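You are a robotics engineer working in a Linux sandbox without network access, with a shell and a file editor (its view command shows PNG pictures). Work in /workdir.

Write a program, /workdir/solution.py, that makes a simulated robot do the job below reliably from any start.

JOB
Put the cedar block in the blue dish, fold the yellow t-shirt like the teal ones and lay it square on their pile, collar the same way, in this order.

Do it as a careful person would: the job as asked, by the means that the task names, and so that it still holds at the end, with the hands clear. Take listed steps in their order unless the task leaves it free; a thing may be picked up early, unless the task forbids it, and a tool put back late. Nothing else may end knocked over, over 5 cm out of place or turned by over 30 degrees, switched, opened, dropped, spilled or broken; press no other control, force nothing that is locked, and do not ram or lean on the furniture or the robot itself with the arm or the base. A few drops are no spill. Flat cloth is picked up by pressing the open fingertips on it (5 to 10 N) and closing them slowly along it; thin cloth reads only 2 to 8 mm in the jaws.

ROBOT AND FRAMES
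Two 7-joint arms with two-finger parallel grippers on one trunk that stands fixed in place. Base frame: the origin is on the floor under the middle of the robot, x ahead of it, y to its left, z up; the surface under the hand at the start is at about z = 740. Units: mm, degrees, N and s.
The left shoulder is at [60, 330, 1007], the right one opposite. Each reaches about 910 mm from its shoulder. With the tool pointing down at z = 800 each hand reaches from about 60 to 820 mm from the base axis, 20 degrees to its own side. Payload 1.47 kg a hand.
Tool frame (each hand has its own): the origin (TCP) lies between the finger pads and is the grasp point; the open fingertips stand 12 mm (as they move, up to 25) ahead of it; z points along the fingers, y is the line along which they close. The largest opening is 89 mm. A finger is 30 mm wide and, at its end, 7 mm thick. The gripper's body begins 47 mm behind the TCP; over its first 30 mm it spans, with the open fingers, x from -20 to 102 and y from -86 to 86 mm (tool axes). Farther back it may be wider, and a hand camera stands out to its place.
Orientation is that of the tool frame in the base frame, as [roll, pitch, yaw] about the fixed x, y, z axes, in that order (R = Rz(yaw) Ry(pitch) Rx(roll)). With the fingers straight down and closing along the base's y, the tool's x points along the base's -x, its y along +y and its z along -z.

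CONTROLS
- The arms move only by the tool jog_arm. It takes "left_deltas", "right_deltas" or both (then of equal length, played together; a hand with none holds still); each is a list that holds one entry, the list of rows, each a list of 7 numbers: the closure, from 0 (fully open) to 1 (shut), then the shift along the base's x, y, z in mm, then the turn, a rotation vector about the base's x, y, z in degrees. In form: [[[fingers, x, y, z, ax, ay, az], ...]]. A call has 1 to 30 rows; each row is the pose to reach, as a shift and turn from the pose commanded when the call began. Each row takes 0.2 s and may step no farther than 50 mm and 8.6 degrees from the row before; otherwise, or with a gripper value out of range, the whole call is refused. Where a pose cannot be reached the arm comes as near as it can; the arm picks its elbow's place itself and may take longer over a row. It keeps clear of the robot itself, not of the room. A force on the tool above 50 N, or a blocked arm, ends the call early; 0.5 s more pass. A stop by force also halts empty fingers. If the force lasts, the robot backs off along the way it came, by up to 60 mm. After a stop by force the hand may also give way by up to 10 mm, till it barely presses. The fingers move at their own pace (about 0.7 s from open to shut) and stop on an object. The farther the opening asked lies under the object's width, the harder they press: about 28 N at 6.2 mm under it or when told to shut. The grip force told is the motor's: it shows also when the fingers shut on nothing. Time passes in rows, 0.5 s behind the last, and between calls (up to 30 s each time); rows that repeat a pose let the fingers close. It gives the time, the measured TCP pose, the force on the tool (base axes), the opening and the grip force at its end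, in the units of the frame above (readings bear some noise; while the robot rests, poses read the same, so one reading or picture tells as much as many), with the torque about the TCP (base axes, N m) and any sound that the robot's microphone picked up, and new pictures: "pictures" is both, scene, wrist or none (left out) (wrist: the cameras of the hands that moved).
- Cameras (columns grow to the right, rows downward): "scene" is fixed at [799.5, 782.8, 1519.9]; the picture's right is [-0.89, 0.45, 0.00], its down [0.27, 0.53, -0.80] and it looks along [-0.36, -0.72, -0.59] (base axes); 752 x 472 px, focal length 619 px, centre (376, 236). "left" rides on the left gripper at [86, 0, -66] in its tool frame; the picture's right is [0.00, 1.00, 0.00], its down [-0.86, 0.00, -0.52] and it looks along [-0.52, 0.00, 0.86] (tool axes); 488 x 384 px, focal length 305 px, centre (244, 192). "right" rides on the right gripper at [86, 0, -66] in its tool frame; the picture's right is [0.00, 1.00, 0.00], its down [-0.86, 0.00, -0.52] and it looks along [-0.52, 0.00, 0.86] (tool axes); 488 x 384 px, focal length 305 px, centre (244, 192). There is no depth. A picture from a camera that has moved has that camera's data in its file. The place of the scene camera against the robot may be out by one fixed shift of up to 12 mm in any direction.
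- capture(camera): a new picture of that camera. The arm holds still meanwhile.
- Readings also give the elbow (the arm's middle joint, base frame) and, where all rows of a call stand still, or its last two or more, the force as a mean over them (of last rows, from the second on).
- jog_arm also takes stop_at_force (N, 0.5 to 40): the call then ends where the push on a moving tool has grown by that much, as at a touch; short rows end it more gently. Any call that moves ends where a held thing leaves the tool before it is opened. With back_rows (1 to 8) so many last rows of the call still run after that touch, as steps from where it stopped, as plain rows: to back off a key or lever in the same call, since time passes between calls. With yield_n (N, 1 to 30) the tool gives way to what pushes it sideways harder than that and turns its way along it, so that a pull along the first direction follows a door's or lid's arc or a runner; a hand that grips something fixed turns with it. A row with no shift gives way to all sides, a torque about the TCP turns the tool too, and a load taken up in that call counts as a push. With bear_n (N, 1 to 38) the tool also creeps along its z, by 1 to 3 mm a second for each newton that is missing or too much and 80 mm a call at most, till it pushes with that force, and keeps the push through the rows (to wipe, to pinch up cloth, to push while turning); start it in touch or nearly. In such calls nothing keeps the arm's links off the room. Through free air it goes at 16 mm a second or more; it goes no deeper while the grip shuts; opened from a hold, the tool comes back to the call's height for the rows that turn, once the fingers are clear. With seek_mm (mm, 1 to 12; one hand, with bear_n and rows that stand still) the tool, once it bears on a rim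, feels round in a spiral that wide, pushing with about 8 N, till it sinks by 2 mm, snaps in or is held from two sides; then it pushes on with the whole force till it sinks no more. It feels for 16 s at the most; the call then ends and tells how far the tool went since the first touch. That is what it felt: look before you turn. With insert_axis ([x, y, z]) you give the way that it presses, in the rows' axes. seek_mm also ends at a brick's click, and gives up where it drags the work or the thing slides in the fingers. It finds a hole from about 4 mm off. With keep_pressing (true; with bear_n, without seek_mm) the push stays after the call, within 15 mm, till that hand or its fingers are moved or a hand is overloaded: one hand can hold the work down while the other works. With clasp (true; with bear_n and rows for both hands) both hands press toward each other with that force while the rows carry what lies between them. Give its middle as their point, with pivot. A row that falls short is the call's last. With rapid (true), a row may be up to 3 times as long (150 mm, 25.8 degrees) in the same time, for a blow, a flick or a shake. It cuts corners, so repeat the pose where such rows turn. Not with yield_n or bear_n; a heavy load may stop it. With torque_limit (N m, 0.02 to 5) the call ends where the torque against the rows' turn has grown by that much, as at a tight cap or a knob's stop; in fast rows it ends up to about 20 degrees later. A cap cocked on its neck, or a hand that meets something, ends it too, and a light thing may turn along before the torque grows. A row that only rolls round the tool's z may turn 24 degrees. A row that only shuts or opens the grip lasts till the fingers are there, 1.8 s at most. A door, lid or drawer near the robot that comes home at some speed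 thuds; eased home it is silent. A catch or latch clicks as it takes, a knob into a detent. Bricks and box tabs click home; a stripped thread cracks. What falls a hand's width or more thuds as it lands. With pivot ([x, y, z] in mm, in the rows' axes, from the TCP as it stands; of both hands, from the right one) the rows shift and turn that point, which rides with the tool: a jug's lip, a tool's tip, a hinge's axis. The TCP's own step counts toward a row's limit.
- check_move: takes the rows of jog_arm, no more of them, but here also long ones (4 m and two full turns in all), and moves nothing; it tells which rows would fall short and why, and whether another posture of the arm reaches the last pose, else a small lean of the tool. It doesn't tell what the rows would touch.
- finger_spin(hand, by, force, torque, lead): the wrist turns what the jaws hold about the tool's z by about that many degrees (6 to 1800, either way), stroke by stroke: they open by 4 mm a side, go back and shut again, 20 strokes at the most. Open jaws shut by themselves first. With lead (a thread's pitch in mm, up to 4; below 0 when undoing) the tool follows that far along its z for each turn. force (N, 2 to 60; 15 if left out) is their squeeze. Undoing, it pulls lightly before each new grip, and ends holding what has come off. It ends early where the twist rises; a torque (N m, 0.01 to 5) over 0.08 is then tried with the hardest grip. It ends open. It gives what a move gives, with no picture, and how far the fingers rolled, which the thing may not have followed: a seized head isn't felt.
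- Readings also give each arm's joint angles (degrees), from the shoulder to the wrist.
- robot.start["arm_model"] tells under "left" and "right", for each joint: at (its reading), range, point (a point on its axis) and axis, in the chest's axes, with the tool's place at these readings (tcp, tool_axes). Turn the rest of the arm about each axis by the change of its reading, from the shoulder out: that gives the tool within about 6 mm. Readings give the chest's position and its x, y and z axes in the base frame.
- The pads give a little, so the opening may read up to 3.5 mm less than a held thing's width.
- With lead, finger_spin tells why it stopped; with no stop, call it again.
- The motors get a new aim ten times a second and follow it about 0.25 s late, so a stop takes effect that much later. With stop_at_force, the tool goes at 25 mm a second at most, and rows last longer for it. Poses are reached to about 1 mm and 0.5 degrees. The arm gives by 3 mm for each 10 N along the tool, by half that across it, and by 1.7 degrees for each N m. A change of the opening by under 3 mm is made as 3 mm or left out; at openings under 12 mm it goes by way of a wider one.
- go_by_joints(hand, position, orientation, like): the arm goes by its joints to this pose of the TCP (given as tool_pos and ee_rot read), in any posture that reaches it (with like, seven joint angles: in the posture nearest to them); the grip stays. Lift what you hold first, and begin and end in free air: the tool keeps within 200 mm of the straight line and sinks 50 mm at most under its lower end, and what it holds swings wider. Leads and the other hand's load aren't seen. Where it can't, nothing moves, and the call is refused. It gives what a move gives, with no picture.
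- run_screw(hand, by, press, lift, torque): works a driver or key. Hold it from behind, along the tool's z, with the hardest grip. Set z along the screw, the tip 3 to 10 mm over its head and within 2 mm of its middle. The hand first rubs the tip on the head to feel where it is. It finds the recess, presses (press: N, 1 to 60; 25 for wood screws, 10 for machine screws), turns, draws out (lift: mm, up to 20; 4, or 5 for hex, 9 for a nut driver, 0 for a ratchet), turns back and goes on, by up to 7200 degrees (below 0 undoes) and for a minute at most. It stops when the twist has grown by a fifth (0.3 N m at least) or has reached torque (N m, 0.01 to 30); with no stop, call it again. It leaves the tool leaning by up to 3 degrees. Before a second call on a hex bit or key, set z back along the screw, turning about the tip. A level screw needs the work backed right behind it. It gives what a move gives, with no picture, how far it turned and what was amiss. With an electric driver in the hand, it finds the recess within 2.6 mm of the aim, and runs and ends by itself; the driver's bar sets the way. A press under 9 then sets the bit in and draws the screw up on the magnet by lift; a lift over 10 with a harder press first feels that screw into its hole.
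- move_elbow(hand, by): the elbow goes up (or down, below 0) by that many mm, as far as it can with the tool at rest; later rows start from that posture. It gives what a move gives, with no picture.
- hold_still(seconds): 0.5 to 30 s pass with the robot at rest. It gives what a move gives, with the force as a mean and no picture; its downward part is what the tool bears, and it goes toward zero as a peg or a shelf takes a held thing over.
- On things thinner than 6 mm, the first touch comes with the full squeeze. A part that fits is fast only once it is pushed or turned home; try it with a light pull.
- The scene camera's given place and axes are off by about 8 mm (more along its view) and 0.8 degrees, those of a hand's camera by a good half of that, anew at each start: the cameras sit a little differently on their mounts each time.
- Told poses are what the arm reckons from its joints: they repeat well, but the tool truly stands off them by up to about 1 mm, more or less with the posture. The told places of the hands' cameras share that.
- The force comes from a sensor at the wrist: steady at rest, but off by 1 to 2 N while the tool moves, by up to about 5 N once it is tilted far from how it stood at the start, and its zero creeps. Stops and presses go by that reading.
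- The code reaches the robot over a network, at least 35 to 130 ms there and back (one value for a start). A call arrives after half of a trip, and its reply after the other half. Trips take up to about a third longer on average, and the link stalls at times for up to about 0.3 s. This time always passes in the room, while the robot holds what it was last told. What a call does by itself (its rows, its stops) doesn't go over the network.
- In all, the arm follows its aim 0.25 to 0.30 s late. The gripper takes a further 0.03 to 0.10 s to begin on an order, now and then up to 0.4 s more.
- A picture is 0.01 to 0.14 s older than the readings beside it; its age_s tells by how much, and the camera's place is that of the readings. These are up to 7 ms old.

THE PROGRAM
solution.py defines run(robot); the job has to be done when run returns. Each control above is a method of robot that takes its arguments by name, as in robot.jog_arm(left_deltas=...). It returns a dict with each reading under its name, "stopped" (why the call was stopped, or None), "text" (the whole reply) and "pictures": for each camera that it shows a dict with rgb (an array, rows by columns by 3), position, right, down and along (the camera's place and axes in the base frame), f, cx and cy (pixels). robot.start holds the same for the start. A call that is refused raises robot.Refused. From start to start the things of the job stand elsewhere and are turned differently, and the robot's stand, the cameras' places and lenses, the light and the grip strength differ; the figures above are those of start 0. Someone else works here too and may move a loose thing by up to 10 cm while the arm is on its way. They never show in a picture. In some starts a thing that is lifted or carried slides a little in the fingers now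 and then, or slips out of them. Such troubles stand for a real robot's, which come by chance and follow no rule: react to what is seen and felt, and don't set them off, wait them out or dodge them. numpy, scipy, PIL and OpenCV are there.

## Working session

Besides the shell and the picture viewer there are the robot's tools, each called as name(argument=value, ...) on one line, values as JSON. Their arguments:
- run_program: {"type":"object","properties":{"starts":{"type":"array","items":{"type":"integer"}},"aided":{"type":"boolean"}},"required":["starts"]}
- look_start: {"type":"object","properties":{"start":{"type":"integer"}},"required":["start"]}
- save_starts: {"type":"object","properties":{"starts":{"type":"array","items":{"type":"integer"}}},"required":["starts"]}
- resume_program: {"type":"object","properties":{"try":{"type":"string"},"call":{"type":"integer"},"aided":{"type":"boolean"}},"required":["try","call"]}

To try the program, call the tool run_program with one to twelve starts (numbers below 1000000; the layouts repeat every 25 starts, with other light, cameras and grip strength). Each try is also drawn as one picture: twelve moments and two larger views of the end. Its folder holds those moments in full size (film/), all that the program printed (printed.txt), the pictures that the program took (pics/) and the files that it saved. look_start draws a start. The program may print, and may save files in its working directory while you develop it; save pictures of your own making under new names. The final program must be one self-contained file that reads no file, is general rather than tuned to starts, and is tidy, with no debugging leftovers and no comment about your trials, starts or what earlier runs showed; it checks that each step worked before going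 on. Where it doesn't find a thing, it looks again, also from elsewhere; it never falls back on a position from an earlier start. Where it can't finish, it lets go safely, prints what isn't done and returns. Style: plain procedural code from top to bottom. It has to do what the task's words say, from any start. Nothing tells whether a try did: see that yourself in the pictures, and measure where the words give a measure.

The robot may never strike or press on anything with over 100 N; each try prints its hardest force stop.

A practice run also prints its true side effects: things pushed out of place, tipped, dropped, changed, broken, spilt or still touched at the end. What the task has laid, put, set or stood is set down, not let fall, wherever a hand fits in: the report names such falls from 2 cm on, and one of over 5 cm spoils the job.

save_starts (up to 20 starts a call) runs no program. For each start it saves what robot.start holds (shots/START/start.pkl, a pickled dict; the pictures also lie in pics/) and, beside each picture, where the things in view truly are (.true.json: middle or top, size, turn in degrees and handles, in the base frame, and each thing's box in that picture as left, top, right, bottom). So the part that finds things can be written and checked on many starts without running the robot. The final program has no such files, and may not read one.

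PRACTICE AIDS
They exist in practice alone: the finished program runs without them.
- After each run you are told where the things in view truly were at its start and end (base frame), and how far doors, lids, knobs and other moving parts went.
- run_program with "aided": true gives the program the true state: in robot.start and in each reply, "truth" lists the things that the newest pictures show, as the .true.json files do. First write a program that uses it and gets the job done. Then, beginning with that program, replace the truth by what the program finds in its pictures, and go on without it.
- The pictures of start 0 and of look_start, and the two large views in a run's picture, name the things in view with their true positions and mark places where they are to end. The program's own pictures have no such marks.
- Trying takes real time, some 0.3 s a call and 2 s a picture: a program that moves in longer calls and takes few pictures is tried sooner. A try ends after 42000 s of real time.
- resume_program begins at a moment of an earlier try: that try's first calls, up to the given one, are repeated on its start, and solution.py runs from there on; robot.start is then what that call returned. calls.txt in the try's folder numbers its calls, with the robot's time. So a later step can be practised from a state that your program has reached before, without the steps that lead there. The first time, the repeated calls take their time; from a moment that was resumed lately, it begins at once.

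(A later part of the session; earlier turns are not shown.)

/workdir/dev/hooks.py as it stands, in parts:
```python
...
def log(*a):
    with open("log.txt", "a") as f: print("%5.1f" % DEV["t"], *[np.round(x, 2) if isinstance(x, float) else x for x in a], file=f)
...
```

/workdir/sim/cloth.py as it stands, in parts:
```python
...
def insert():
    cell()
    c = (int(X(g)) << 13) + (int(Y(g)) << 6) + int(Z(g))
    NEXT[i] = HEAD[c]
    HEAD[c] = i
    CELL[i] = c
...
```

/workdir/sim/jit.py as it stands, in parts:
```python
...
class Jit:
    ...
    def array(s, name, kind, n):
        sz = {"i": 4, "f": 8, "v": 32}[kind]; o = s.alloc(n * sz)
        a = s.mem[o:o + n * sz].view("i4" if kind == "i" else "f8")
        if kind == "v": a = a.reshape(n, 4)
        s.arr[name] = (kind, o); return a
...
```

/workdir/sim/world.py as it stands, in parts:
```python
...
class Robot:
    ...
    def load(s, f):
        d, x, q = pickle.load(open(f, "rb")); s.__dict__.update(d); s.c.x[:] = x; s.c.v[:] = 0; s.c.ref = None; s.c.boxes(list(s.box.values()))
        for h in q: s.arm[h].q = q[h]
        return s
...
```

```bash
cd /workdir; python3 - <<'EOF'
import re,sys,numpy as np,pickle
sys.path.insert(0,'sim'); from world import Arm
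M=pickle.load(open('shots/10/start.pkl','rb'))['arm_model']; A={h:Arm(M[h]) for h in M}
SH={'left':np.array([60,330,1007.]),'right':np.array([60,-330,1007.])}
def swivel(h,q):
    x,R,P,_=A[h].fk(np.radians(q)); e,w=P[3]-SH[h],P[5]-SH[h]; w/=np.linalg.norm(w); up=np.array([0,0,1.])-w*w[2]; up/=np.linalg.norm(up); return round(np.degrees(np.arctan2(e@np.cross(up,w),e@up)))
for l in open('runs/009_start10/log.txt'):
    m=re.findall(r'([lr]) (\[[^]]*\]) w\S+ f\[[^]]*\] q(\[[^]]*\])',l)
    if len(m)==2 and float(l[:5])>85: print(l[:5],*[f"{h} {p} {q} sw {swivel({'l':'left','r':'right'}[h],eval(q))} |" for h,p,q in m])
EOF
```

```text
 86.4 l [318, 40, 1294] [-38, -62, 38, 98, 36, 90, 10] sw -97 | r [374, -59, 851] [25, 0, 16, 138, 0, 42, 10] sw 0 |
 89.7 l [317, 148, 1295] [-33, -64, 26, 111, 31, 87, -1] sw -96 | r [318, -261, 1294] [14, -56, 5, 119, -8, 80, 17] sw 29 |
 94.2 l [378, -66, 768] [-70, -51, 115, 116, 59, 56, -38] sw -45 | r [651, -417, 767] [-3, 39, -6, 96, 5, 45, 42] sw 4 |
 97.8 l [378, -66, 769] [-70, -51, 115, 115, 59, 56, -38] sw -45 | r [652, -418, 767] [-3, 39, -7, 96, 5, 45, 42] sw 4 |
101.0 l [726, 6, 1129] [-128, -47, 119, 49, 48, 72, -79] sw -47 | r [729, -445, 1130] [-3, 34, -14, 48, 9, 81, 78] sw 9 |
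105.0 l [362, -1, 780] [-67, -37, 114, 130, 49, 46, -76] sw -33 | r [362, -447, 780] [-3, -5, -19, 159, -2, 25, 71] sw -2 |
106.8 l [362, -2, 850] [-56, -31, 99, 128, 39, 53, -70] sw -32 | r [361, -447, 850] [-5, -18, -17, 156, -7, 41, 75] sw -6 |
110.5 l [317, 186, 1294] [-37, -66, 22, 113, 33, 89, -8] sw -102 | r [318, -224, 1295] [27, -52, 6, 117, -15, 81, 30] sw 25 |
114.8 l [373, 1, 768] [-63, -52, 107, 127, 65, 56, -38] sw -49 | r [635, -224, 767] [14, 37, -4, 100, 3, 44, 48] sw 2 |
117.8 l [373, 1, 771] [-63, -52, 106, 127, 65, 56, -39] sw -49 | r [636, -224, 767] [14, 37, -4, 100, 3, 43, 48] sw 2 |
121.6 l [359, -25, 1172] [-54, -24, 80, 81, 24, 102, -60] sw -36 | r [359, -373, 1170] [6, -30, -9, 111, -4, 99, 86] sw -9 |
123.9 l [358, 2, 1173] [-46, -24, 72, 86, 23, 101, -62] sw -35 | r [359, -403, 1172] [4, -29, -12, 109, -6, 100, 82] sw -12 |
127.9 l [768, -1, 779] [-136, -78, 129, 44, 57, 57, -83] sw -49 | r [773, -395, 779] [-1, 64, -9, 50, 8, 64, 81] sw 8 |
129.8 l [759, 4, 847] [-133, -69, 126, 50, 56, 62, -85] sw -49 | r [772, -396, 851] [-1, 59, -10, 47, 8, 72, 81] sw 9 |
133.9 l [316, 210, 1294] [-44, -68, 19, 114, 37, 93, -16] sw -109 | r [316, -200, 1295] [30, -50, 7, 115, -16, 82, 34] sw 26 |
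139.4 l [440, -238, 924] [-81, -65, 102, 70, 58, 76, 22] sw -66 | r [754, -341, 909] [-16, 45, 26, 68, -22, 63, 20] sw -19 |
141.1 l [455, -292, 769] [-97, -82, 112, 45, 64, 72, 29] sw -67 | r [788, -352, 769] [-11, 66, 21, 52, -23, 60, 19] sw -19 |
148.5 l [456, -292, 769] [-97, -82, 112, 46, 64, 72, 28] sw -67 | r [789, -351, 770] [-11, 66, 20, 52, -23, 59, 19] sw -18 |
153.3 l [693, -42, 1236] [-119, -44, 107, 47, 58, 70, -70] sw -55 | r [751, -381, 1235] [-13, 26, 16, 52, -9, 69, 80] sw -9 |
157.5 l [321, -119, 780] [-61, -54, 111, 112, 60, 60, -61] sw -49 | r [379, -451, 780] [-29, -2, 9, 156, 1, 26, 60] sw 0 |
159.4 l [321, -118, 850] [-56, -49, 103, 111, 53, 66, -58] sw -49 | r [379, -450, 850] [-29, -14, 8, 153, 3, 41, 58] sw 2 |
162.8 l [316, 156, 1294] [-36, -66, 25, 111, 34, 90, -5] sw -102 | r [318, -255, 1295] [4, -57, 8, 119, 0, 79, 11] sw 45 |
167.4 l [624, -193, 770] [-109, -87, 106, 45, 65, 62, 33] sw -74 | r [354, -312, 768] [11, -5, -8, 162, -3, 26, -18] sw -1 |
169.2 l [627, -201, 770] [-113, -88, 105, 37, 64, 64, 36] sw -75 | r [355, -312, 768] [11, -5, -8, 162, -3, 25, -18] sw -1 |
172.8 l [611, -140, 1035] [-114, -61, 101, 44, 67, 88, 92] sw -69 | r [615, -448, 1037] [5, 19, -22, 82, 7, 80, -108] sw 8 |
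176.0 l [336, -144, 780] [-61, -69, 102, 104, 72, 74, 90] sw -66 | r [336, -448, 780] [1, -8, -26, 162, -8, 28, -110] sw -4 |
177.8 l [336, -144, 850] [-60, -64, 96, 103, 66, 79, 92] sw -65 | r [338, -448, 850] [-1, -22, -23, 158, -12, 45, -106] sw -9 |
181.5 l [317, 114, 1294] [-13, -54, 30, 109, 15, 81, 17] sw -73 | r [318, -295, 1295] [-24, -60, 9, 119, 19, 83, -13] sw 64 |
185.4 l [350, -196, 772] [-62, -61, 118, 103, 50, 43, 38] sw -51 | r [512, -194, 768] [-29, 28, 46, 127, -34, 37, 39] sw -20 |
188.4 l [351, -196, 772] [-62, -61, 118, 103, 50, 42, 38] sw -51 | r [512, -194, 769] [-29, 28, 45, 127, -34, 37, 40] sw -19 |
190.5 l [348, -223, 1015] [-57, -51, 98, 85, 33, 68, 44] sw -56 | r [511, -228, 1058] [-51, -7, 60, 106, 7, 78, 6] sw 8 |
193.7 l [487, 142, 1174] [-26, -27, 37, 111, 23, 67, -18] sw -25 | r [631, 75, 1177] [14, 39, 49, 45, -35, 80, 68] sw -35 |
198.6 l [511, 196, 820] [-35, 11, 45, 147, -33, 1, 16] sw 8 | r [658, 134, 821] [22, 68, 38, 47, -40, 63, 72] sw -35 |
200.9 l [497, 203, 885] [-104, 15, 115, 149, -30, 15, 12] sw 14 | r [653, 129, 890] [21, 63, 43, 46, -40, 70, 72] sw -38 |
204.9 l [318, 79, 1295] [-83, 33, 165, 102, -48, 100, 71] sw 21 | r [317, -330, 1295] [-12, -59, 3, 120, 9, 80, -8] sw 27 |
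```

```bash
cd /workdir; cat > tmp/iktest.py <<'EOF'
import re,sys,numpy as np,pickle,cv2
sys.path.insert(0,'sim'); from world import Arm,Rot
def path(A,q,q1,W,pull,rest=np.zeros(7),n=40):
    p0,R0=A.fk(q)[:2]; p1,R1=A.fk(q1)[:2]; rv=(Rot.from_matrix(R1)*Rot.from_matrix(R0).inv()).as_rotvec(); q=q.copy()
    for t in np.arange(1,n+1)/n:
        p=p0+t*(p1-p0); R=Rot.from_rotvec(t*rv).as_matrix()@R0
        for it in range(3):
            x,M,P,Ax=A.fk(q); e=np.r_[p-x,250*cv2.Rodrigues(R@M.T)[0].ravel()]; J=np.vstack([np.cross(Ax,x-P).T,250*Ax.T])
            Jw=J*W; inv=W[:,None]*Jw.T@np.linalg.inv(Jw@Jw.T+np.eye(6)); z=pull*(rest-q)*(it==0)*np.linalg.norm(p1-p0)/n/100; q=q+inv@e+z-inv@(J@z)
    return q
cases=[]
for s in (0,1,6,10,20):
    M=pickle.load(open(f'shots/{s}/start.pkl','rb'))['arm_model']; A={h[0]:Arm(M[h]) for h in M}; last={}
    for l in open(f'runs/009_start{s}/log.txt'):
        for h,p,w,q in re.findall(r'([lr]) (\[[^]]*\]) w(\S+) f\[[^]]*\] q(\[[^]]*\])',l):
            p,q=np.array(eval(p)),np.radians(eval(q))
            if h in last and np.linalg.norm(p-last[h][0])>150 and float(l[:5])>10 and (p[2]>1200 and last[h][0][2]>840 and float(w)>80 or last[h][0][2]>1200 and float(w)>30): cases.append((A[h],last[h][1],q,h))
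            last[h]=(p,q)
print(len(cases))
for name,W,pull in (('min',np.ones(7),0),('pull.02',np.ones(7),.02),('pull.1',np.ones(7),.1),('w',np.array([.6,.6,.8,.8,1,1,1]),0)):
    E=np.array([np.degrees(abs(path(A,q0,q1,W,pull)-q1).max()) for A,q0,q1,h in cases[::2]]); print(name,np.percentile(E,[25,50,75,90]).round(1))
EOF
timeout 250 python3 tmp/iktest.py
```

```text
183
min [0.3 0.8 1.8 5. ]
pull.02 [0.5 1.6 3.1 8. ]
pull.1 [ 1.   5.7 13.4 23.6]
w [ 2.2  6.4 11.5 16.4]
```

```bash
cd /workdir; ls; wc -l dev/*.py sim/*.py; sed -n 1,330p dev/core.py
```

```text
dev
pics
runs
shots
sim
solution.py
start0
tmp
     4 dev/build.py
   941 dev/core.py
    19 dev/e1.py
    12 dev/e2.py
    39 dev/e3.py
    39 dev/e4.py
    17 dev/e5.py
    10 dev/ed.py
    28 dev/hooks.py
    79 dev/lib0.py
    83 dev/lib1.py
   122 dev/lib2.py
    33 dev/mock.py
    79 dev/mv.py
    24 dev/p1.py
    38 dev/see.py
   338 sim/cloth.py
    27 sim/go.py
    29 sim/gsec.py
   187 sim/jit.py
    34 sim/t1.py
    19 sim/t2.py
    34 sim/t3.py
   249 sim/world.py
  2484 total
"""Put the cedar block in the blue dish, then fold the yellow t-shirt and lay it on the teal pile.

The shirt is opened by hanging it from its corners until it lies flat with the chest up. It is then
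folded in half, and its sides are folded under as it is draped on the pile. The hand cameras look at
it after every step, and what they show decides the next one. Units: mm, degrees, N.
"""
import cv2
import numpy as np
from scipy import ndimage as ndi
from scipy.spatial.transform import Rotation as Rot

HANDS = ("left", "right")
SHOULDER = {"left": np.array([60.0, 330, 1007]), "right": np.array([60.0, -330, 1007])}
WRIST_RANGE = (230, 636)  # distances from the shoulder that the wrist can keep
CAMERA = np.array([86.0, 0, -66])  # place of a hand's camera in the tool frame
CAMERA_DIP = 31  # angle between that camera's view and the fingers
TABLE = 740.0
OPEN, PINCH_GAP = 89.0, 40.0
SWEEP = 45  # hanging cloth is dragged this far as it touches down, so that its low end trails
BLOCK, DISH = (70, 40), (130, 100)
CELL = 2.0  # the table is mapped from above on this grid
GRID = np.stack(np.meshgrid(np.arange(140, 1080, CELL), np.arange(-1400, 760, CELL), indexing="ij"), -1)

# Lowest hue, highest hue, least saturation and least brightness, with the table taken as white.
CEDAR, YELLOW, TEAL = (5, 31, .33, .3), (31, 60, .3, .12), (150, 196, .25, .1)
BLUE, OTHER = (200, 226, .2, .1), (60, 260, .18, .1)

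# The t-shirt, measured down from the top of its collar and out from its centre line.
LENGTH, HALF_WIDTH, PRINT_DEPTH, FOLD_DEPTH, DIAGONAL = 467, 170, 184, 236, 530

DRAPE = [(30, 370), (30, 340), (-140, 175), (-140, 165), (-20, 85), (55, 35), (90, 14)]

arms = {}  # the robot, and each hand's pose, opening and camera corrections
room = {}  # what is known of the table and the things on it
exec(open("/workdir/dev/hooks.py").read()) #H


# ---------------------------------------------------------------- geometry

def unit(degrees):
    return np.stack([np.cos(np.radians(degrees)), np.sin(np.radians(degrees))], -1)


def azimuth(v):
    return np.degrees(np.arctan2(v[..., 1], v[..., 0]))


def length(v):
    return np.linalg.norm(v, axis=-1)


def wrap(degrees, period=360):
    return (degrees + period / 2) % period - period / 2


def shifted(origin, heading, ahead, left=0):
    """The point so far ahead of and to the left of origin, as seen along heading."""
    return origin + np.asarray(ahead)[..., None] * unit(heading) + np.asarray(left)[..., None] * unit(heading + 90)


def local(points, origin, heading):
    """How far points lie ahead of and to the left of origin."""
    return (points - origin) @ unit(heading), (points - origin) @ unit(heading + 90)


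def attitude(yaw, tilt=0):
    """Fingers down with the camera toward yaw, their tips swung that way by tilt."""
    return Rot.from_euler("xyz", [180, -tilt, yaw], degrees=True)


def fingertips(gap):
    """How far the fingertips stand ahead of the TCP."""
    return 25 - 13 * (gap / OPEN) ** 2


def overreach(offset, axis):
    """By how much the wrist leaves its range with the TCP at offset from the shoulder and the tool along axis."""
    d = offset - 247 * axis
    along = (d * axis).sum(-1)
    wrist = np.hypot(along, np.sqrt(np.maximum((d * d).sum(-1) - along ** 2, 0)) - 76)
    return np.maximum(0, np.maximum(wrist - WRIST_RANGE[1], WRIST_RANGE[0] - wrist))


def within_reach(hand, point, rot):
    """The orientation nearest to rot, leaning from or toward the shoulder, in which the hand reaches point."""
    offset = point - SHOULDER[hand]
    if overreach(offset, rot.apply([0, 0, 1])) == 0:
        return rot
    leans = np.arange(-40, 100)
    turns = Rot.from_rotvec(np.outer(leans, [*unit(azimuth(offset) - 90), 0]), degrees=True)
    return turns[int(np.argmin(100 * overreach(offset, turns.apply(rot.apply([0, 0, 1]))) + abs(leans)))] * rot


def pinch_table():
    """Best yaw, tilt and cost of a pinch with level fingertips, by distance (cm) and wanted closing line (5 degrees).

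    Angles count from the direction away from the shoulder.
    """
    yaw, tilt = (a.ravel() for a in np.meshgrid(np.arange(-90, 91, 5.), np.arange(-30, 57, 2.)))
    axis = np.column_stack([unit(yaw) * np.sin(np.radians(tilt))[:, None], -np.cos(np.radians(tilt))])
    askew = wrap(yaw + 90 - np.arange(0, 180, 5)[:, None], 180)
    table = []
    for distance in range(0, 1000, 10):
        miss = overreach(np.array([distance, 0, TABLE + 20 - SHOULDER["left"][2]]), axis)
        cost = (askew / 12) ** 2 + (tilt / 10) ** 2 + abs(yaw) / 100 + np.where(miss > 0, 1000 + 10 * miss, 0)
        table.append(np.column_stack([yaw[cost.argmin(1)], tilt[cost.argmin(1)], cost.min(1)]))
    return np.array(table)


PINCHES = pinch_table()


def pinch_pose(hand, xy, closing):
    """Yaw, tilt and cost of a pinch at xy that closes as nearly as can be along the given azimuth."""
    offset = xy - SHOULDER[hand][:2]
    best = PINCHES[np.minimum(np.ceil(length(offset) / 10), 99).astype(int),
                   np.round((closing - azimuth(offset)) / 5).astype(int) % 36]
    return best[..., 0] + azimuth(offset), best[..., 1], best[..., 2]


# ---------------------------------------------------------------- moving

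def note(reply):
    for hand in HANDS:
        if hand + "_tool_pos" in reply:
            arms[hand].update(at=np.array(reply[hand + "_tool_pos"], float), width=reply[hand + "_grip_width"],
                              rot=Rot.from_euler("xyz", reply[hand + "_ee_rot"], degrees=True))
    heard(reply) #D
    return reply


def pose(hand):
    return arms[hand]["at"], arms[hand]["rot"], arms[hand]["gap"]


def play(rows, **options):
    """One call of jog_arm; rows gives each hand's poses as (place, orientation, opening)."""
    deltas = {}
    for hand, poses in rows.items():
        at, rot, _ = pose(hand)
        deltas[hand + "_deltas"] = [[[float(v) for v in (1 - gap / OPEN, *(p - at), *(r * rot.inv()).as_rotvec(degrees=True))]
                                     for p, r, gap in poses]]
        arms[hand]["gap"] = poses[-1][2]
    return note(arms["robot"].jog_arm(**deltas, **{"pictures": "none", **options}))


def between(start, goal, step):
    """Rows that take the hands from one stop to the next in a straight line, leaning where their reach asks for it."""
    def apart(a, b):
        return max(max(length(a[h][0] - b[h][0]) / step, np.degrees((a[h][1] * b[h][1].inv()).magnitude()) / 8.4) for h in goal)

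    def part_way(hand, t):
        (at, rot, _), (to, end_rot, gap) = start[hand], goal[hand]
        place = at + t * (to - at)
        return place, within_reach(hand, place, Rot.from_rotvec(t * (end_rot * rot.inv()).as_rotvec()) * rot), gap
    count = int(np.ceil(max(1, apart(start, goal))))
    rows = [start]
    for t in np.arange(1, count + 1) / count:
        row, last = {h: part_way(h, t) for h in goal}, rows[-1]
        parts = int(np.ceil(max(1, apart(last, row) - .01)))
        rows += [{h: (last[h][0] + s * (row[h][0] - last[h][0]), Rot.from_rotvec(s * (row[h][1] * last[h][1].inv()).as_rotvec()) * last[h][1],
                      row[h][2]) for h in goal} for s in np.arange(1, parts + 1) / parts]
    return rows[1:]


def move(stops, step=48, **options):
    """Go through stops, each a dict of the hands' poses. A stop that can't be reached is passed over."""
    hands = list(stops[0])
    while True:
        rows = []
        for number, stop in enumerate(stops):
            rows += [(number, row) for row in between(rows[-1][1] if rows else {h: pose(h) for h in hands}, stop, step)]
        sent = rows[:30]
        reply = play({h: [row[h] for _, row in sent] for h in hands}, **options)
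        off = [max(length(row[h][0] - arms[h]["at"]) for h in hands) for _, row in sent]
        if reply["stopped"]:
            return reply
        if off[-1] < 12:
            stops = stops[rows[30][0]:] if len(rows) > 30 else []
        else:
            log("SHORT", np.argmin(off), "of", len(off), round(off[-1]), reply["text"][:300]) #D
            stops = stops[sent[int(np.argmin(off))][0] + 1:]
        if not stops:
            return reply


def grip(hands, gap):
    play({h: [(*pose(h)[:2], gap)] * 2 for h in hands})


def touch_down(hand):
    """Lower the hand slowly until it meets something; tells whether it did."""
    at, rot, gap = pose(hand)
    for _ in range(2):
        at = arms[hand]["at"]
        if play({hand: [(at - [0, 0, 3 * k], rot, gap) for k in range(1, 31)]}, stop_at_force=3)["stopped"]:
            return True
    return False


def camera_pose(place, tilt, yaw=0):
    """The hand's pose that puts its camera at place, looking down and by tilt toward yaw."""
    rot = attitude(yaw, CAMERA_DIP + tilt)
    return np.array(place, float) - rot.apply(CAMERA), rot, OPEN


# ---------------------------------------------------------------- seeing

def photos(stops):
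    """Move, and take a picture with each hand that moved, corrected for its camera's colour cast and mount."""
    reply = move(stops + stops[-1:], pictures="wrist")
    shots = {}
    for hand in stops[0]:
        shot = dict(reply["pictures"].get(hand) or arms["robot"].capture(camera=hand)["pictures"][hand])
        keep(hand, shot, reply) #D
        rgb = cv2.GaussianBlur(shot["rgb"].astype("f4"), (0, 0), .6) + 1
        if "grey" not in arms[hand]:
            grey = rgb[rgb.min(2) > .68 * rgb.max(2)]
            arms[hand]["grey"] = np.median(grey[grey.sum(1) >= np.percentile(grey.sum(1), 60)], axis=0)
        shot["rgb"] = rgb / arms[hand]["grey"]
        shot["position"] = shot["position"] + arms[hand]["mount"] @ np.array([shot["down"], shot["right"]])
        shots[hand] = shot
    return shots


def top_view(shots, z):
    """Hue, saturation and brightness over GRID at height z; zero where nothing is seen."""
    view, best = np.zeros((*GRID.shape[:2], 3), "f4"), np.zeros(GRID.shape[:2])
    for shot in shots:
        ray = np.dstack([GRID, np.full(best.shape, z)]) - shot["position"]
        depth = np.maximum(ray @ shot["along"], 1)
        u, v = (shot[c] - .5 + shot["f"] * (ray @ shot[axis]) / depth for c, axis in (("cx", "right"), ("cy", "down")))
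        rows, columns = shot["rgb"].shape[:2]
        beside_fingers = (v < shot["cy"] + 44) | (abs(u - shot["cx"]) < 100)
        worth = np.minimum(np.minimum(u, columns - 1 - u), 8 * np.minimum(v, rows - 1 - v)) * beside_fingers
        view[worth > best] = cv2.remap(shot["rgb"], u.astype("f4"), v.astype("f4"), cv2.INTER_LINEAR)[worth > best]
        best = np.maximum(best, worth)
    return cv2.cvtColor(view, cv2.COLOR_RGB2HSV)


def coloured(view, colour):
    return (view[..., 0] > colour[0]) & (view[..., 0] < colour[1]) & (view[..., 1] > colour[2]) & (view[..., 2] > colour[3])


def pale(view, saturation):
    return (view[..., 1] < saturation) & (view[..., 2] > .4)


def blobs(mask):
    """The few largest patches of a mask."""
    labels, _ = ndi.label(ndi.binary_opening(mask))
    return [labels == 1 + k for k in np.argsort(-np.bincount(labels.ravel())[1:])[:4]]


def patches(view, colour, margin=5):
    """The largest patches of a colour that lie at least margin inside the table's edge, with their holes filled."""
    mask = ndi.binary_opening(coloured(view, colour) & (room["inside"] > margin))
    return [ndi.binary_fill_holes(blob) for blob in blobs(ndi.binary_closing(mask, iterations=3))] or [mask]


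def area(mask):
    return mask.sum() * CELL ** 2


def at_points(chart, points):
    """The values of a chart over GRID at these points."""
    index = np.clip(np.round((points - GRID[0, 0]) / CELL).astype(int), 0, np.array(chart.shape) - 1)
    return chart[index[..., 0], index[..., 1]]


def rectangle(mask):
    """Centre, direction of the long side, length and width of the least rectangle round a mask."""
    centre, size, angle = cv2.minAreaRect(GRID[mask].astype("f4"))
    return np.array(centre), angle + 90 * (size[1] > size[0]), max(size), min(size)


def find_box(shots, colour, z, sides):
    """Centre and direction of the thing of this colour, if it shows with about these sides."""
    for mask in patches(top_view(shots, z), colour):
        if area(mask) > .4 * sides[0] * sides[1]:
            centre, angle, long, short = rectangle(mask)
            log("box", colour[0], centre.round(), round(angle), round(long), round(short)) #D
            if abs(long - sides[0]) < 25 and abs(short - sides[1]) < 20:
                return centre, angle
    return None


def find_print(view, garment):
    """Centre of the print's white band and the direction of the collar, if the print lies flat and in full view."""
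    white = [GRID[b] for b in blobs(pale(view, .28) & ndi.binary_erosion(garment, iterations=4))[:2]]
    if len(white) < 2 or len(white[1]) * CELL ** 2 < 600:
        return None
    band, sun = sorted(white, key=lambda points: -np.trace(np.cov(points.T)))
    centre = band.mean(0)
    heading = azimuth(np.linalg.eigh(np.cov(band.T))[1][:, 0])
    heading += 180 * (local(sun.mean(0), centre, heading)[0] < 0)
    up, aside = local(sun.mean(0), centre, heading)
    log("print", centre.round(), round(wrap(heading), 1), "sun", round(up), round(aside), "band", np.ptp(local(band, centre, heading), axis=1).round(), len(band) * 4, len(sun) * 4) #D
    if 36 < up < 66 and abs(aside) < 12 and np.ptp(local(band, centre, heading)[1]) > 88:
        return centre, wrap(heading)
    return None


def corners(shirt):
    """The corners of the shirt's outline, each as (place, outward azimuth, sharpness); a straight edge would score 0.5."""
    disc = cv2.getStructuringElement(cv2.MORPH_ELLIPSE, (41, 41)).astype("f4")
    sharp = (1 - cv2.filter2D(shirt.astype("f4"), -1, disc / disc.sum())) * shirt
    points, found = GRID[shirt], []
    while sharp.max() > .58:
        place = GRID.reshape(-1, 2)[sharp.argmax()]
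        found.append((place, azimuth(place - points[length(points - place) < 55].mean(0)), sharp.max()))
        sharp[length(GRID - place) < 55] = 0
    return found


def cover(shirt, origin, heading, ahead, left):
    """The share of a rectangle, given by its ranges ahead and to the left of origin, that the shirt covers."""
    return at_points(shirt, shifted(origin, heading, *np.meshgrid(np.linspace(*ahead, 15), np.linspace(*left, 15)))).mean()


def find_hem(shirt, chest):
    """The two corners that look most like the hem: (score up to 1, its middle, the way into the shirt, half its width)."""
    best = (0, None, 0, 0)
    places = [place for place, _, _ in corners(shirt)]
    for a in places:
        for b in places:
            middle, heading, half = (a + b) / 2, azimuth(a - b) - 90, length(a - b) / 2
            if .7 * HALF_WIDTH < half < 1.12 * HALF_WIDTH and (chest is None or local(chest[0], middle, heading)[0] > 170):
                score = (cover(shirt, middle, heading, (25, 130), (20 - half, half - 20))
                         - cover(shirt, middle, heading, (-50, -20), (-half, half))
```

```bash
cd /workdir; sed -n 330,660p dev/core.py
```

```text
                         - cover(shirt, middle, heading, (-50, -20), (-half, half))
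                         - cover(shirt, middle, heading, (0, 80), (half + 25, half + 50)) / 2
                         - cover(shirt, middle, heading, (0, 80), (-half - 50, -half - 25)) / 2 - abs(half - HALF_WIDTH) / 300)
                best = max(best, (score, middle, heading, half), key=lambda entry: entry[0])
    return best


# ---------------------------------------------------------------- the room

def unfold_arms():
    """Bring both arms into an elbow-up posture with the cameras in front."""
    for hand, place, like in (("left", [400, 480, 1100], [-15, -30, 0, 110, 0, 80, 0]),
                              ("right", [430, -380, 1130], [-5, -35, 0, 115, 0, 70, 0])):
        note(arms["robot"].go_by_joints(hand=hand, position=place, orientation=[180, 0, 0], like=like))


def calibrate_cameras():
    """Turn each camera about the vertical: how far the table seems to shift tells the error of its mount."""
    yaws = (-35, 35)
    pairs = [photos([{"left": camera_pose([400, 220, 1350], 12, yaw), "right": camera_pose([400, -480, 1350], 12, yaw)}])
             for yaw in yaws]
    for hand in HANDS:
        views = [top_view([pair[hand]], TABLE) for pair in pairs]
        both = ndi.binary_erosion((views[0][..., 2] > 0) & (views[1][..., 2] > 0), iterations=16)
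        window = ndi.gaussian_filter(both.astype("f4"), 6)
        charts = [ndi.gaussian_laplace(view[..., 2], 2) * window for view in views]
        match = cv2.matchTemplate(np.pad(charts[1], 12), charts[0], cv2.TM_CCORR)
        shift = (np.array(np.unravel_index(ndi.zoom(match, 97 / 25).argmax(), (97, 97))) / 4 - 12) * CELL
        turned = [np.column_stack([unit(yaw), unit(yaw + 90)]) for yaw in yaws]
        arms[hand]["mount"] = np.linalg.solve(turned[1] - turned[0], shift)
        log("mount", hand, arms[hand]["mount"].round(1)) #D


def overview(y, x=None):
    """Pictures from high above with one camera over y and the other one beside it."""
    x = max(room["front"] + 30, 320) if x is None else x
    tilt = np.clip(azimuth(np.array([660, room.get("back", 950) + 15 - x])) - 32, 2, 14)
    ys = {"left": y, "right": min(y - 410, -200)} if y > -20 else {"left": max(y + 410, 40), "right": max(y, -720)}
    clear = {h: (arms[h]["at"] + [0, 0, 60 * (arms[h]["at"][2] < TABLE + 200)], *pose(h)[1:]) for h in HANDS}
    return list(photos([clear, {h: camera_pose([x, ys[h], 1400], tilt) for h in HANDS}]).values())


def map_table(shots):
    """Find the table's edges; tells whether it was seen."""
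    found = blobs(pale(top_view(shots, TABLE), .12))
    if not found or area(found[0]) < 2e5:
        return False
    points = GRID[found[0]]
    low, high = np.percentile(points, .15, axis=0), np.percentile(points, 99.85, axis=0)
    room.update(front=low[0], back=high[0], inside=np.minimum(GRID - low, high - GRID).min(2))
    log("table", low, high) #D
    return True


def map_things(shots):
    """Find the pile, and how far each place on the table is from the things that stay there."""
    view = top_view(shots, room["pile_top"] - 5)
    pile = patches(view, TEAL)[0]
    chest = find_print(view, pile)
    if chest is None or area(pile) < 35000:
        return False
    room["pile"] = (rectangle(pile)[0], chest[1])
    room["from_pile"] = ndi.distance_transform_edt(~pile) * CELL
    view = top_view(shots, TABLE + 12)
    others = coloured(view, OTHER) & ~patches(view, YELLOW)[0] & (room["inside"] > 10) & (room["from_pile"] > 30)
    taken = pile | ndi.binary_opening(others, iterations=3)
    room["free"] = (ndi.distance_transform_edt(~taken) - ndi.distance_transform_edt(taken)) * CELL
    log("pile", room["pile"], rectangle(pile)) #D
    return True


def search(found, places):
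    """Look from one place after another until found(pictures) gives something; the pictures add up."""
    shots = []
    for place in places:
        shots = overview(*place) + shots
        result = found(shots)
        if result:
            return result
    return None


def surface(xy):
    """The height of what lies under and close round xy."""
    if at_points(room["from_pile"], xy) < 40:
        return room["pile_top"]
    return TABLE + 16 * (at_points(room["free"], xy) < 30)


# ---------------------------------------------------------------- the block

def block_and_dish(shots):
    """The block, the dish and whether the block lies on the pile."""
    block, dish = find_box(shots, CEDAR, room["pile_top"] + 10, BLOCK), find_box(shots, BLUE, TABLE + 14, DISH)
    pile = GRID[patches(top_view(shots, room["pile_top"]), TEAL)[0]]
    on_pile = bool(block) and (length(pile - block[0]) < 55).sum() * CELL ** 2 > 3000
    if not on_pile:
        block = find_box(shots, CEDAR, TABLE + 14, BLOCK)
    return (block, dish, on_pile) if block and dish else None


def block_grip(block, dish):
    """The easiest way to take the block and to set it along the dish: hand, yaw from its length, tilt, yaw in the dish."""
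    ways = []
    for hand in HANDS:
        offsets = [np.array([*xy, z]) - SHOULDER[hand] for xy, z in ((block[0], TABLE + 55), (dish[0], TABLE + 25))]
        for turn in (0, 90, 180, 270):
            for askew in (0, -20, 20):
                yaws = (block[1] + turn, block[1] + wrap(dish[1] - block[1], 180) + turn + askew)
                twist = max(abs(wrap(yaw - azimuth(offset))) for yaw, offset in zip(yaws, offsets))
                for tilt in range(-20, 46, 5):
                    miss = sum(overreach(offset, attitude(yaw, tilt).apply([0, 0, 1])) for yaw, offset in zip(yaws, offsets))
                    cost = 5 * miss + abs(tilt) + abs(askew) / 2 + turn % 180 / 4 + twist / 20 + max(0, twist - 120)
                    ways.append((cost, hand, turn, tilt, turn + askew))
    return min(ways)[1:]


def peek(hand, point, rot, gap):
    """A close picture of point, from a little way back along the fingers."""
    place = np.array(point) - rot.apply([17, 0, 174])
    return list(photos([{hand: (place, rot, gap)}]).values())


def home_in(hand, thing, colour, z, sides, turn, tilt):
    """Look closely at a thing until it is seen where it was last taken to be; gives its centre and direction."""
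    for _ in range(4):
        seen = find_box(peek(hand, [*thing[0], z], attitude(thing[1] + turn, tilt), arms[hand]["gap"]), colour, z, sides)
        if seen is None:
            return None
        moved = length(seen[0] - thing[0])
        thing = (seen[0], thing[1] + wrap(seen[1] - thing[1], 180))
        if moved < 20:
            return thing
    return None


def find_dish_holding(hand, dish, turn, tilt):
    """Home in on the dish, with wider looks round its last place if it has been moved away."""
    for step in ([0, 0], [0, 90], [0, -90], [90, 0], [-90, 0]):
        seen = home_in(hand, (dish[0] + step, dish[1]), BLUE, TABLE + 14, DISH, turn, tilt)
        if seen:
            return seen
    return None


def carry_block(block, dish, on_pile):
    """One attempt at taking the block and setting it down in the dish."""
    hand, turn, tilt, turn_in_dish = block_grip(block, dish)
    log("block grip", hand, turn, tilt, turn_in_dish) #D
    other = HANDS[hand == "left"]
    move([{other: camera_pose([340, SHOULDER[other][1] * 1.6, 1350], 10)}])
    width = BLOCK[0] if turn % 180 else BLOCK[1]
    gap = arms[hand]["gap"] = min(width + 26, OPEN)
    under = room["pile_top"] if on_pile else TABLE
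    block = home_in(hand, block, CEDAR, under + 12, BLOCK, turn, tilt)
    if block is None:
        return
    rot = attitude(block[1] + turn, tilt)
    aim = np.array([*block[0], under + 8]) - rot.apply([0, 0, 20])
    move([{hand: (aim + [0, 0, 40], rot, gap)}])
    if not touch_down(hand):
        return
    felt = arms[hand]["at"][2] + rot.apply([-15 * np.sign(tilt), 0, fingertips(gap)])[2]
    log("felt", felt) #D
    taken_at = arms[hand]["at"] + [0, 0, fingertips(width) - fingertips(gap) + 3]
    move([{hand: (taken_at, rot, gap)}])
    grip([hand], width - 12)
    if abs(arms[hand]["width"] - width + 2) > 5:
        grip([hand], gap)
        return
    if on_pile:
        room["pile_top"] = felt
    move([{hand: (taken_at + [0, 0, 45], rot, width - 12)}])
    dish = find_dish_holding(hand, (dish[0], block[1] + wrap(dish[1] - block[1], 180)), turn_in_dish, tilt)
    if dish:
        rot = attitude(dish[1] + turn_in_dish, tilt)
        aim = np.array([*dish[0], TABLE + 8]) - rot.apply([0, 0, 20])
    move([{hand: (aim + [0, 0, 35], rot, width - 12)}])
    if arms[hand]["width"] > width - 8:
        touch_down(hand)
    grip([hand], width + 10)


def put_block_in_dish():
    for attempt in range(6):
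        seen = search(block_and_dish, [(room.get("dish_y", 250) - 100,), (-150,), (420,), (150, 450), (-450,)])
        if seen is None:
            return False
        block, dish, _ = seen
        room["dish_y"] = dish[0][1]
        ahead, left = local(block[0], *dish)
        log("block in dish?", round(ahead), round(left)) #D
        if abs(ahead) < 24 and abs(left) < 17 and abs(wrap(block[1] - dish[1], 180)) < 40:
            return True
        if attempt < 5:
            carry_block(*seen)
    return False


# ---------------------------------------------------------------- handling cloth

def pinch_cost(hand, xy, closing):
    """How awkward a pinch at xy is: for reach, for the table's edges and for things under the fingers or the hand."""
    _, tilt, cost = pinch_pose(hand, xy, closing)
    behind = shifted(xy, azimuth(xy - SHOULDER[hand][:2]), -70)
    return (cost + np.clip(45 - at_points(room["free"], xy), 0, 60) ** 2 / 15
            + np.maximum(0, 40 - at_points(room["inside"], xy)) ** 2 / 10
            + np.maximum(0, xy[..., 0] + 125 - tilt - room["back"]) ** 2 / 10
            + (tilt > 36) * np.maximum(0, 50 - at_points(room["from_pile"], behind)))


def carry_cost(hand, xy, z):
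    """How awkward it is to hold cloth at this place."""
    far = np.hypot(length(xy - SHOULDER[hand][:2]), z - SHOULDER[hand][2])
    return ((np.maximum(0, far - 760) / 35) ** 2 + 30 * np.maximum(0, far - 900) + (np.maximum(0, 340 - far) / 20) ** 2
            + 5 * np.maximum(0, xy[..., 0] + 110 - room["back"]) + 5 * np.maximum(0, 205 - xy[..., 0]))


def pinch(spots, inward, closing, tilts=None):
    """Pinch the cloth with each hand at its spot, and again further inward where a pinch comes up empty."""
    spots, empty = dict(spots), list(spots)
    for _ in range(3):
        stops, rows = [{}, {}, {}], {}
        for hand in empty:
            yaw, tilt, _ = pinch_pose(hand, spots[hand], closing)
            tilt = max(tilt, (tilts or {}).get(hand, tilt))
            arms[hand]["yaw"], rot = yaw, attitude(yaw, tilt)
            z = room["pile_top"] if at_points(room["from_pile"], spots[hand]) < 20 else surface(spots[hand]) if at_points(room["free"], spots[hand]) < 20 else TABLE
            place = np.array([*spots[hand], z + 5]) - rot.apply([-12 * np.sign(tilt) * min(1, abs(tilt) / 15), 0, fingertips(PINCH_GAP)])
            for stop, height in zip(stops, (110, 20, 0)):
                stop[hand] = (place + [0, 0, height], rot, PINCH_GAP)
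            log("pinch", hand, spots[hand].round(), "yaw", round(yaw), "tilt", tilt, "askew", round(wrap(yaw + 90 - closing, 180))) #D
        move(stops)
        for hand in empty:
            # The finger on the other hand's side stays put, so that the cloth between the hands isn't strained.
            at, rot, _ = pose(hand)
            line = sum(spots.values()) - len(spots) * spots[hand]
            jaws = rot.apply([0, 1, 0])
            slide = jaws * (jaws[:2] @ line) / max(length(line), 1) * PINCH_GAP / 2
            rows[hand] = [(at + t * slide, rot, (1 - t) * PINCH_GAP) for t in (0, .25, .5, .75, 1, 1)]
        play(rows, bear_n=6)
        empty = [h for h in empty if arms[h]["width"] < 1]
        if not empty:
            return True
        let_go(empty)
        for hand in empty:
            spots[hand] = shifted(spots[hand], inward[hand], 12)
    let_go([h for h in spots if h not in empty])
    return False


def let_go(hands):
    if hands:
        opened = {h: (*pose(h)[:2], PINCH_GAP + 5) for h in hands}
        move([opened, opened, {h: (at - rot.apply([0, 0, 35]) + [0, 0, 35], rot, gap) for h, (at, rot, gap) in opened.items()}])


def held_point(hand):
    return arms[hand]["at"] + arms[hand]["rot"].apply([0, 0, 24])


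def hold_of(hands, tilts=None):
    """The middle between the hands, the heading square to their line, and each hand's place and attitude in that frame."""
    points = [held_point(h)[:2] for h in hands]
    middle, heading = np.mean(points, axis=0), azimuth(points[0] - points[-1]) - 90 if len(hands) > 1 else 0
    return middle, heading, {h: (local(p, middle, heading)[1], arms[h]["yaw"] - heading, (tilts or {}).get(h, 0))
                             for h, p in zip(hands, points)}


def holding(hold, middle, heading, z):
    """The stop at which the fingertips of a hold stand about middle, at height z."""
    stop = {}
    for hand, (left, yaw, tilt) in hold.items():
        point = np.array([*shifted(middle, heading, 0, left), z[hand] if isinstance(z, dict) else z])
        rot = attitude(heading + yaw, tilt)
        rot = within_reach(hand, point - within_reach(hand, point, rot).apply([0, 0, 24]), rot)
        stop[hand] = (point - rot.apply([0, 0, 24]), rot, 0)
    return stop


def holds(hands):
    return all(arms[h]["width"] > .8 for h in hands)


def plan_lay(span, drop, least_run, body, next_pinches, senses=(1, -1)):
    """Where to lay cloth that hangs by drop from one hand (span 0) or two, so that it lies clear and can be taken next.

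    The hands move while they sink, and the cloth's low end stays where it touched. Places on the cloth count back
    from that end (None: at the hands) and to the left: body holds (back, left, weight) and next_pinches holds
    (hand, back, left, closing line, weight). Gives the place of the low end, the heading, the sense in which the low
    end lies from the hands along that heading, and the hands' run.
    """
    room_for = (room["inside"][::12, ::12] > 20) & (room["free"][::12, ::12] > 0)
    ends = GRID[::12, ::12][room_for]
    ends = ends[abs(ends[:, 1] - room["work_y"]) < 300]
    hands = {"left": span / 2, "right": -span / 2} if span else {"right": 0}
    plans = []
    for heading in range(-80, 61, 10):
        for sense in senses:
            for run in np.linspace(drop, least_run, 4):
                def spot(back, left):
                    return shifted(ends, heading, -sense * (run if back is None else min(back, run) + max(0, back - drop)), left)
                cost = (heading / 30) ** 2 * (span > 0) + (drop - run) / 15
                for hand, left in hands.items():
                    cost = cost + carry_cost(hand, spot(-SWEEP, left), TABLE + drop + 30) + carry_cost(hand, spot(None, left), TABLE + 40)
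                    cost = cost + np.maximum(0, 15 - at_points(room["inside"], spot(None, left))) ** 2 / 300
                    cost = cost + np.maximum(0, 30 - at_points(room["inside"], spot(-SWEEP, left)))
                for back, left, weight in body:
                    cost = cost + weight * (np.clip(15 - at_points(room["free"], spot(back, left)), 0, 80)
                                            + np.maximum(0, 15 - at_points(room["inside"], spot(back, left)))) / 10
                for hand, back, left, closing, weight in next_pinches:
                    cost = cost + weight * pinch_cost(hand, spot(back, left), heading + closing)
                plans.append((cost.min(), ends[cost.argmin()], heading, sense, run))
    log("plan", *min(plans, key=lambda plan: plan[0])) #D
    return min(plans, key=lambda plan: plan[0])[1:]


def pull_taut(hold, middle, heading, z, span):
    """Draw the hands apart, to span at most, until the cloth between them is just taut; gives the new hold."""
    def spanning(width):
        return {h: (np.sign(left) * width / 2, *rest) for h, (left, *rest) in hold.items()}
    if span < 2 * hold["left"][0] + 10:
        return hold
    reply = move([holding(spanning(span), middle, heading, z)], step=10, stop_at_force=4)
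    return spanning(length(held_point("left") - held_point("right")) - 14 * bool(reply["stopped"]))


def lay_out(hands, drop, plan, span=0, pause=1):
    """Lift the held cloth until it hangs free and lay it down as planned; tells whether the hands kept hold of it."""
    end, heading, sense, run = plan
    middle, held_heading, hold = hold_of(hands)
```

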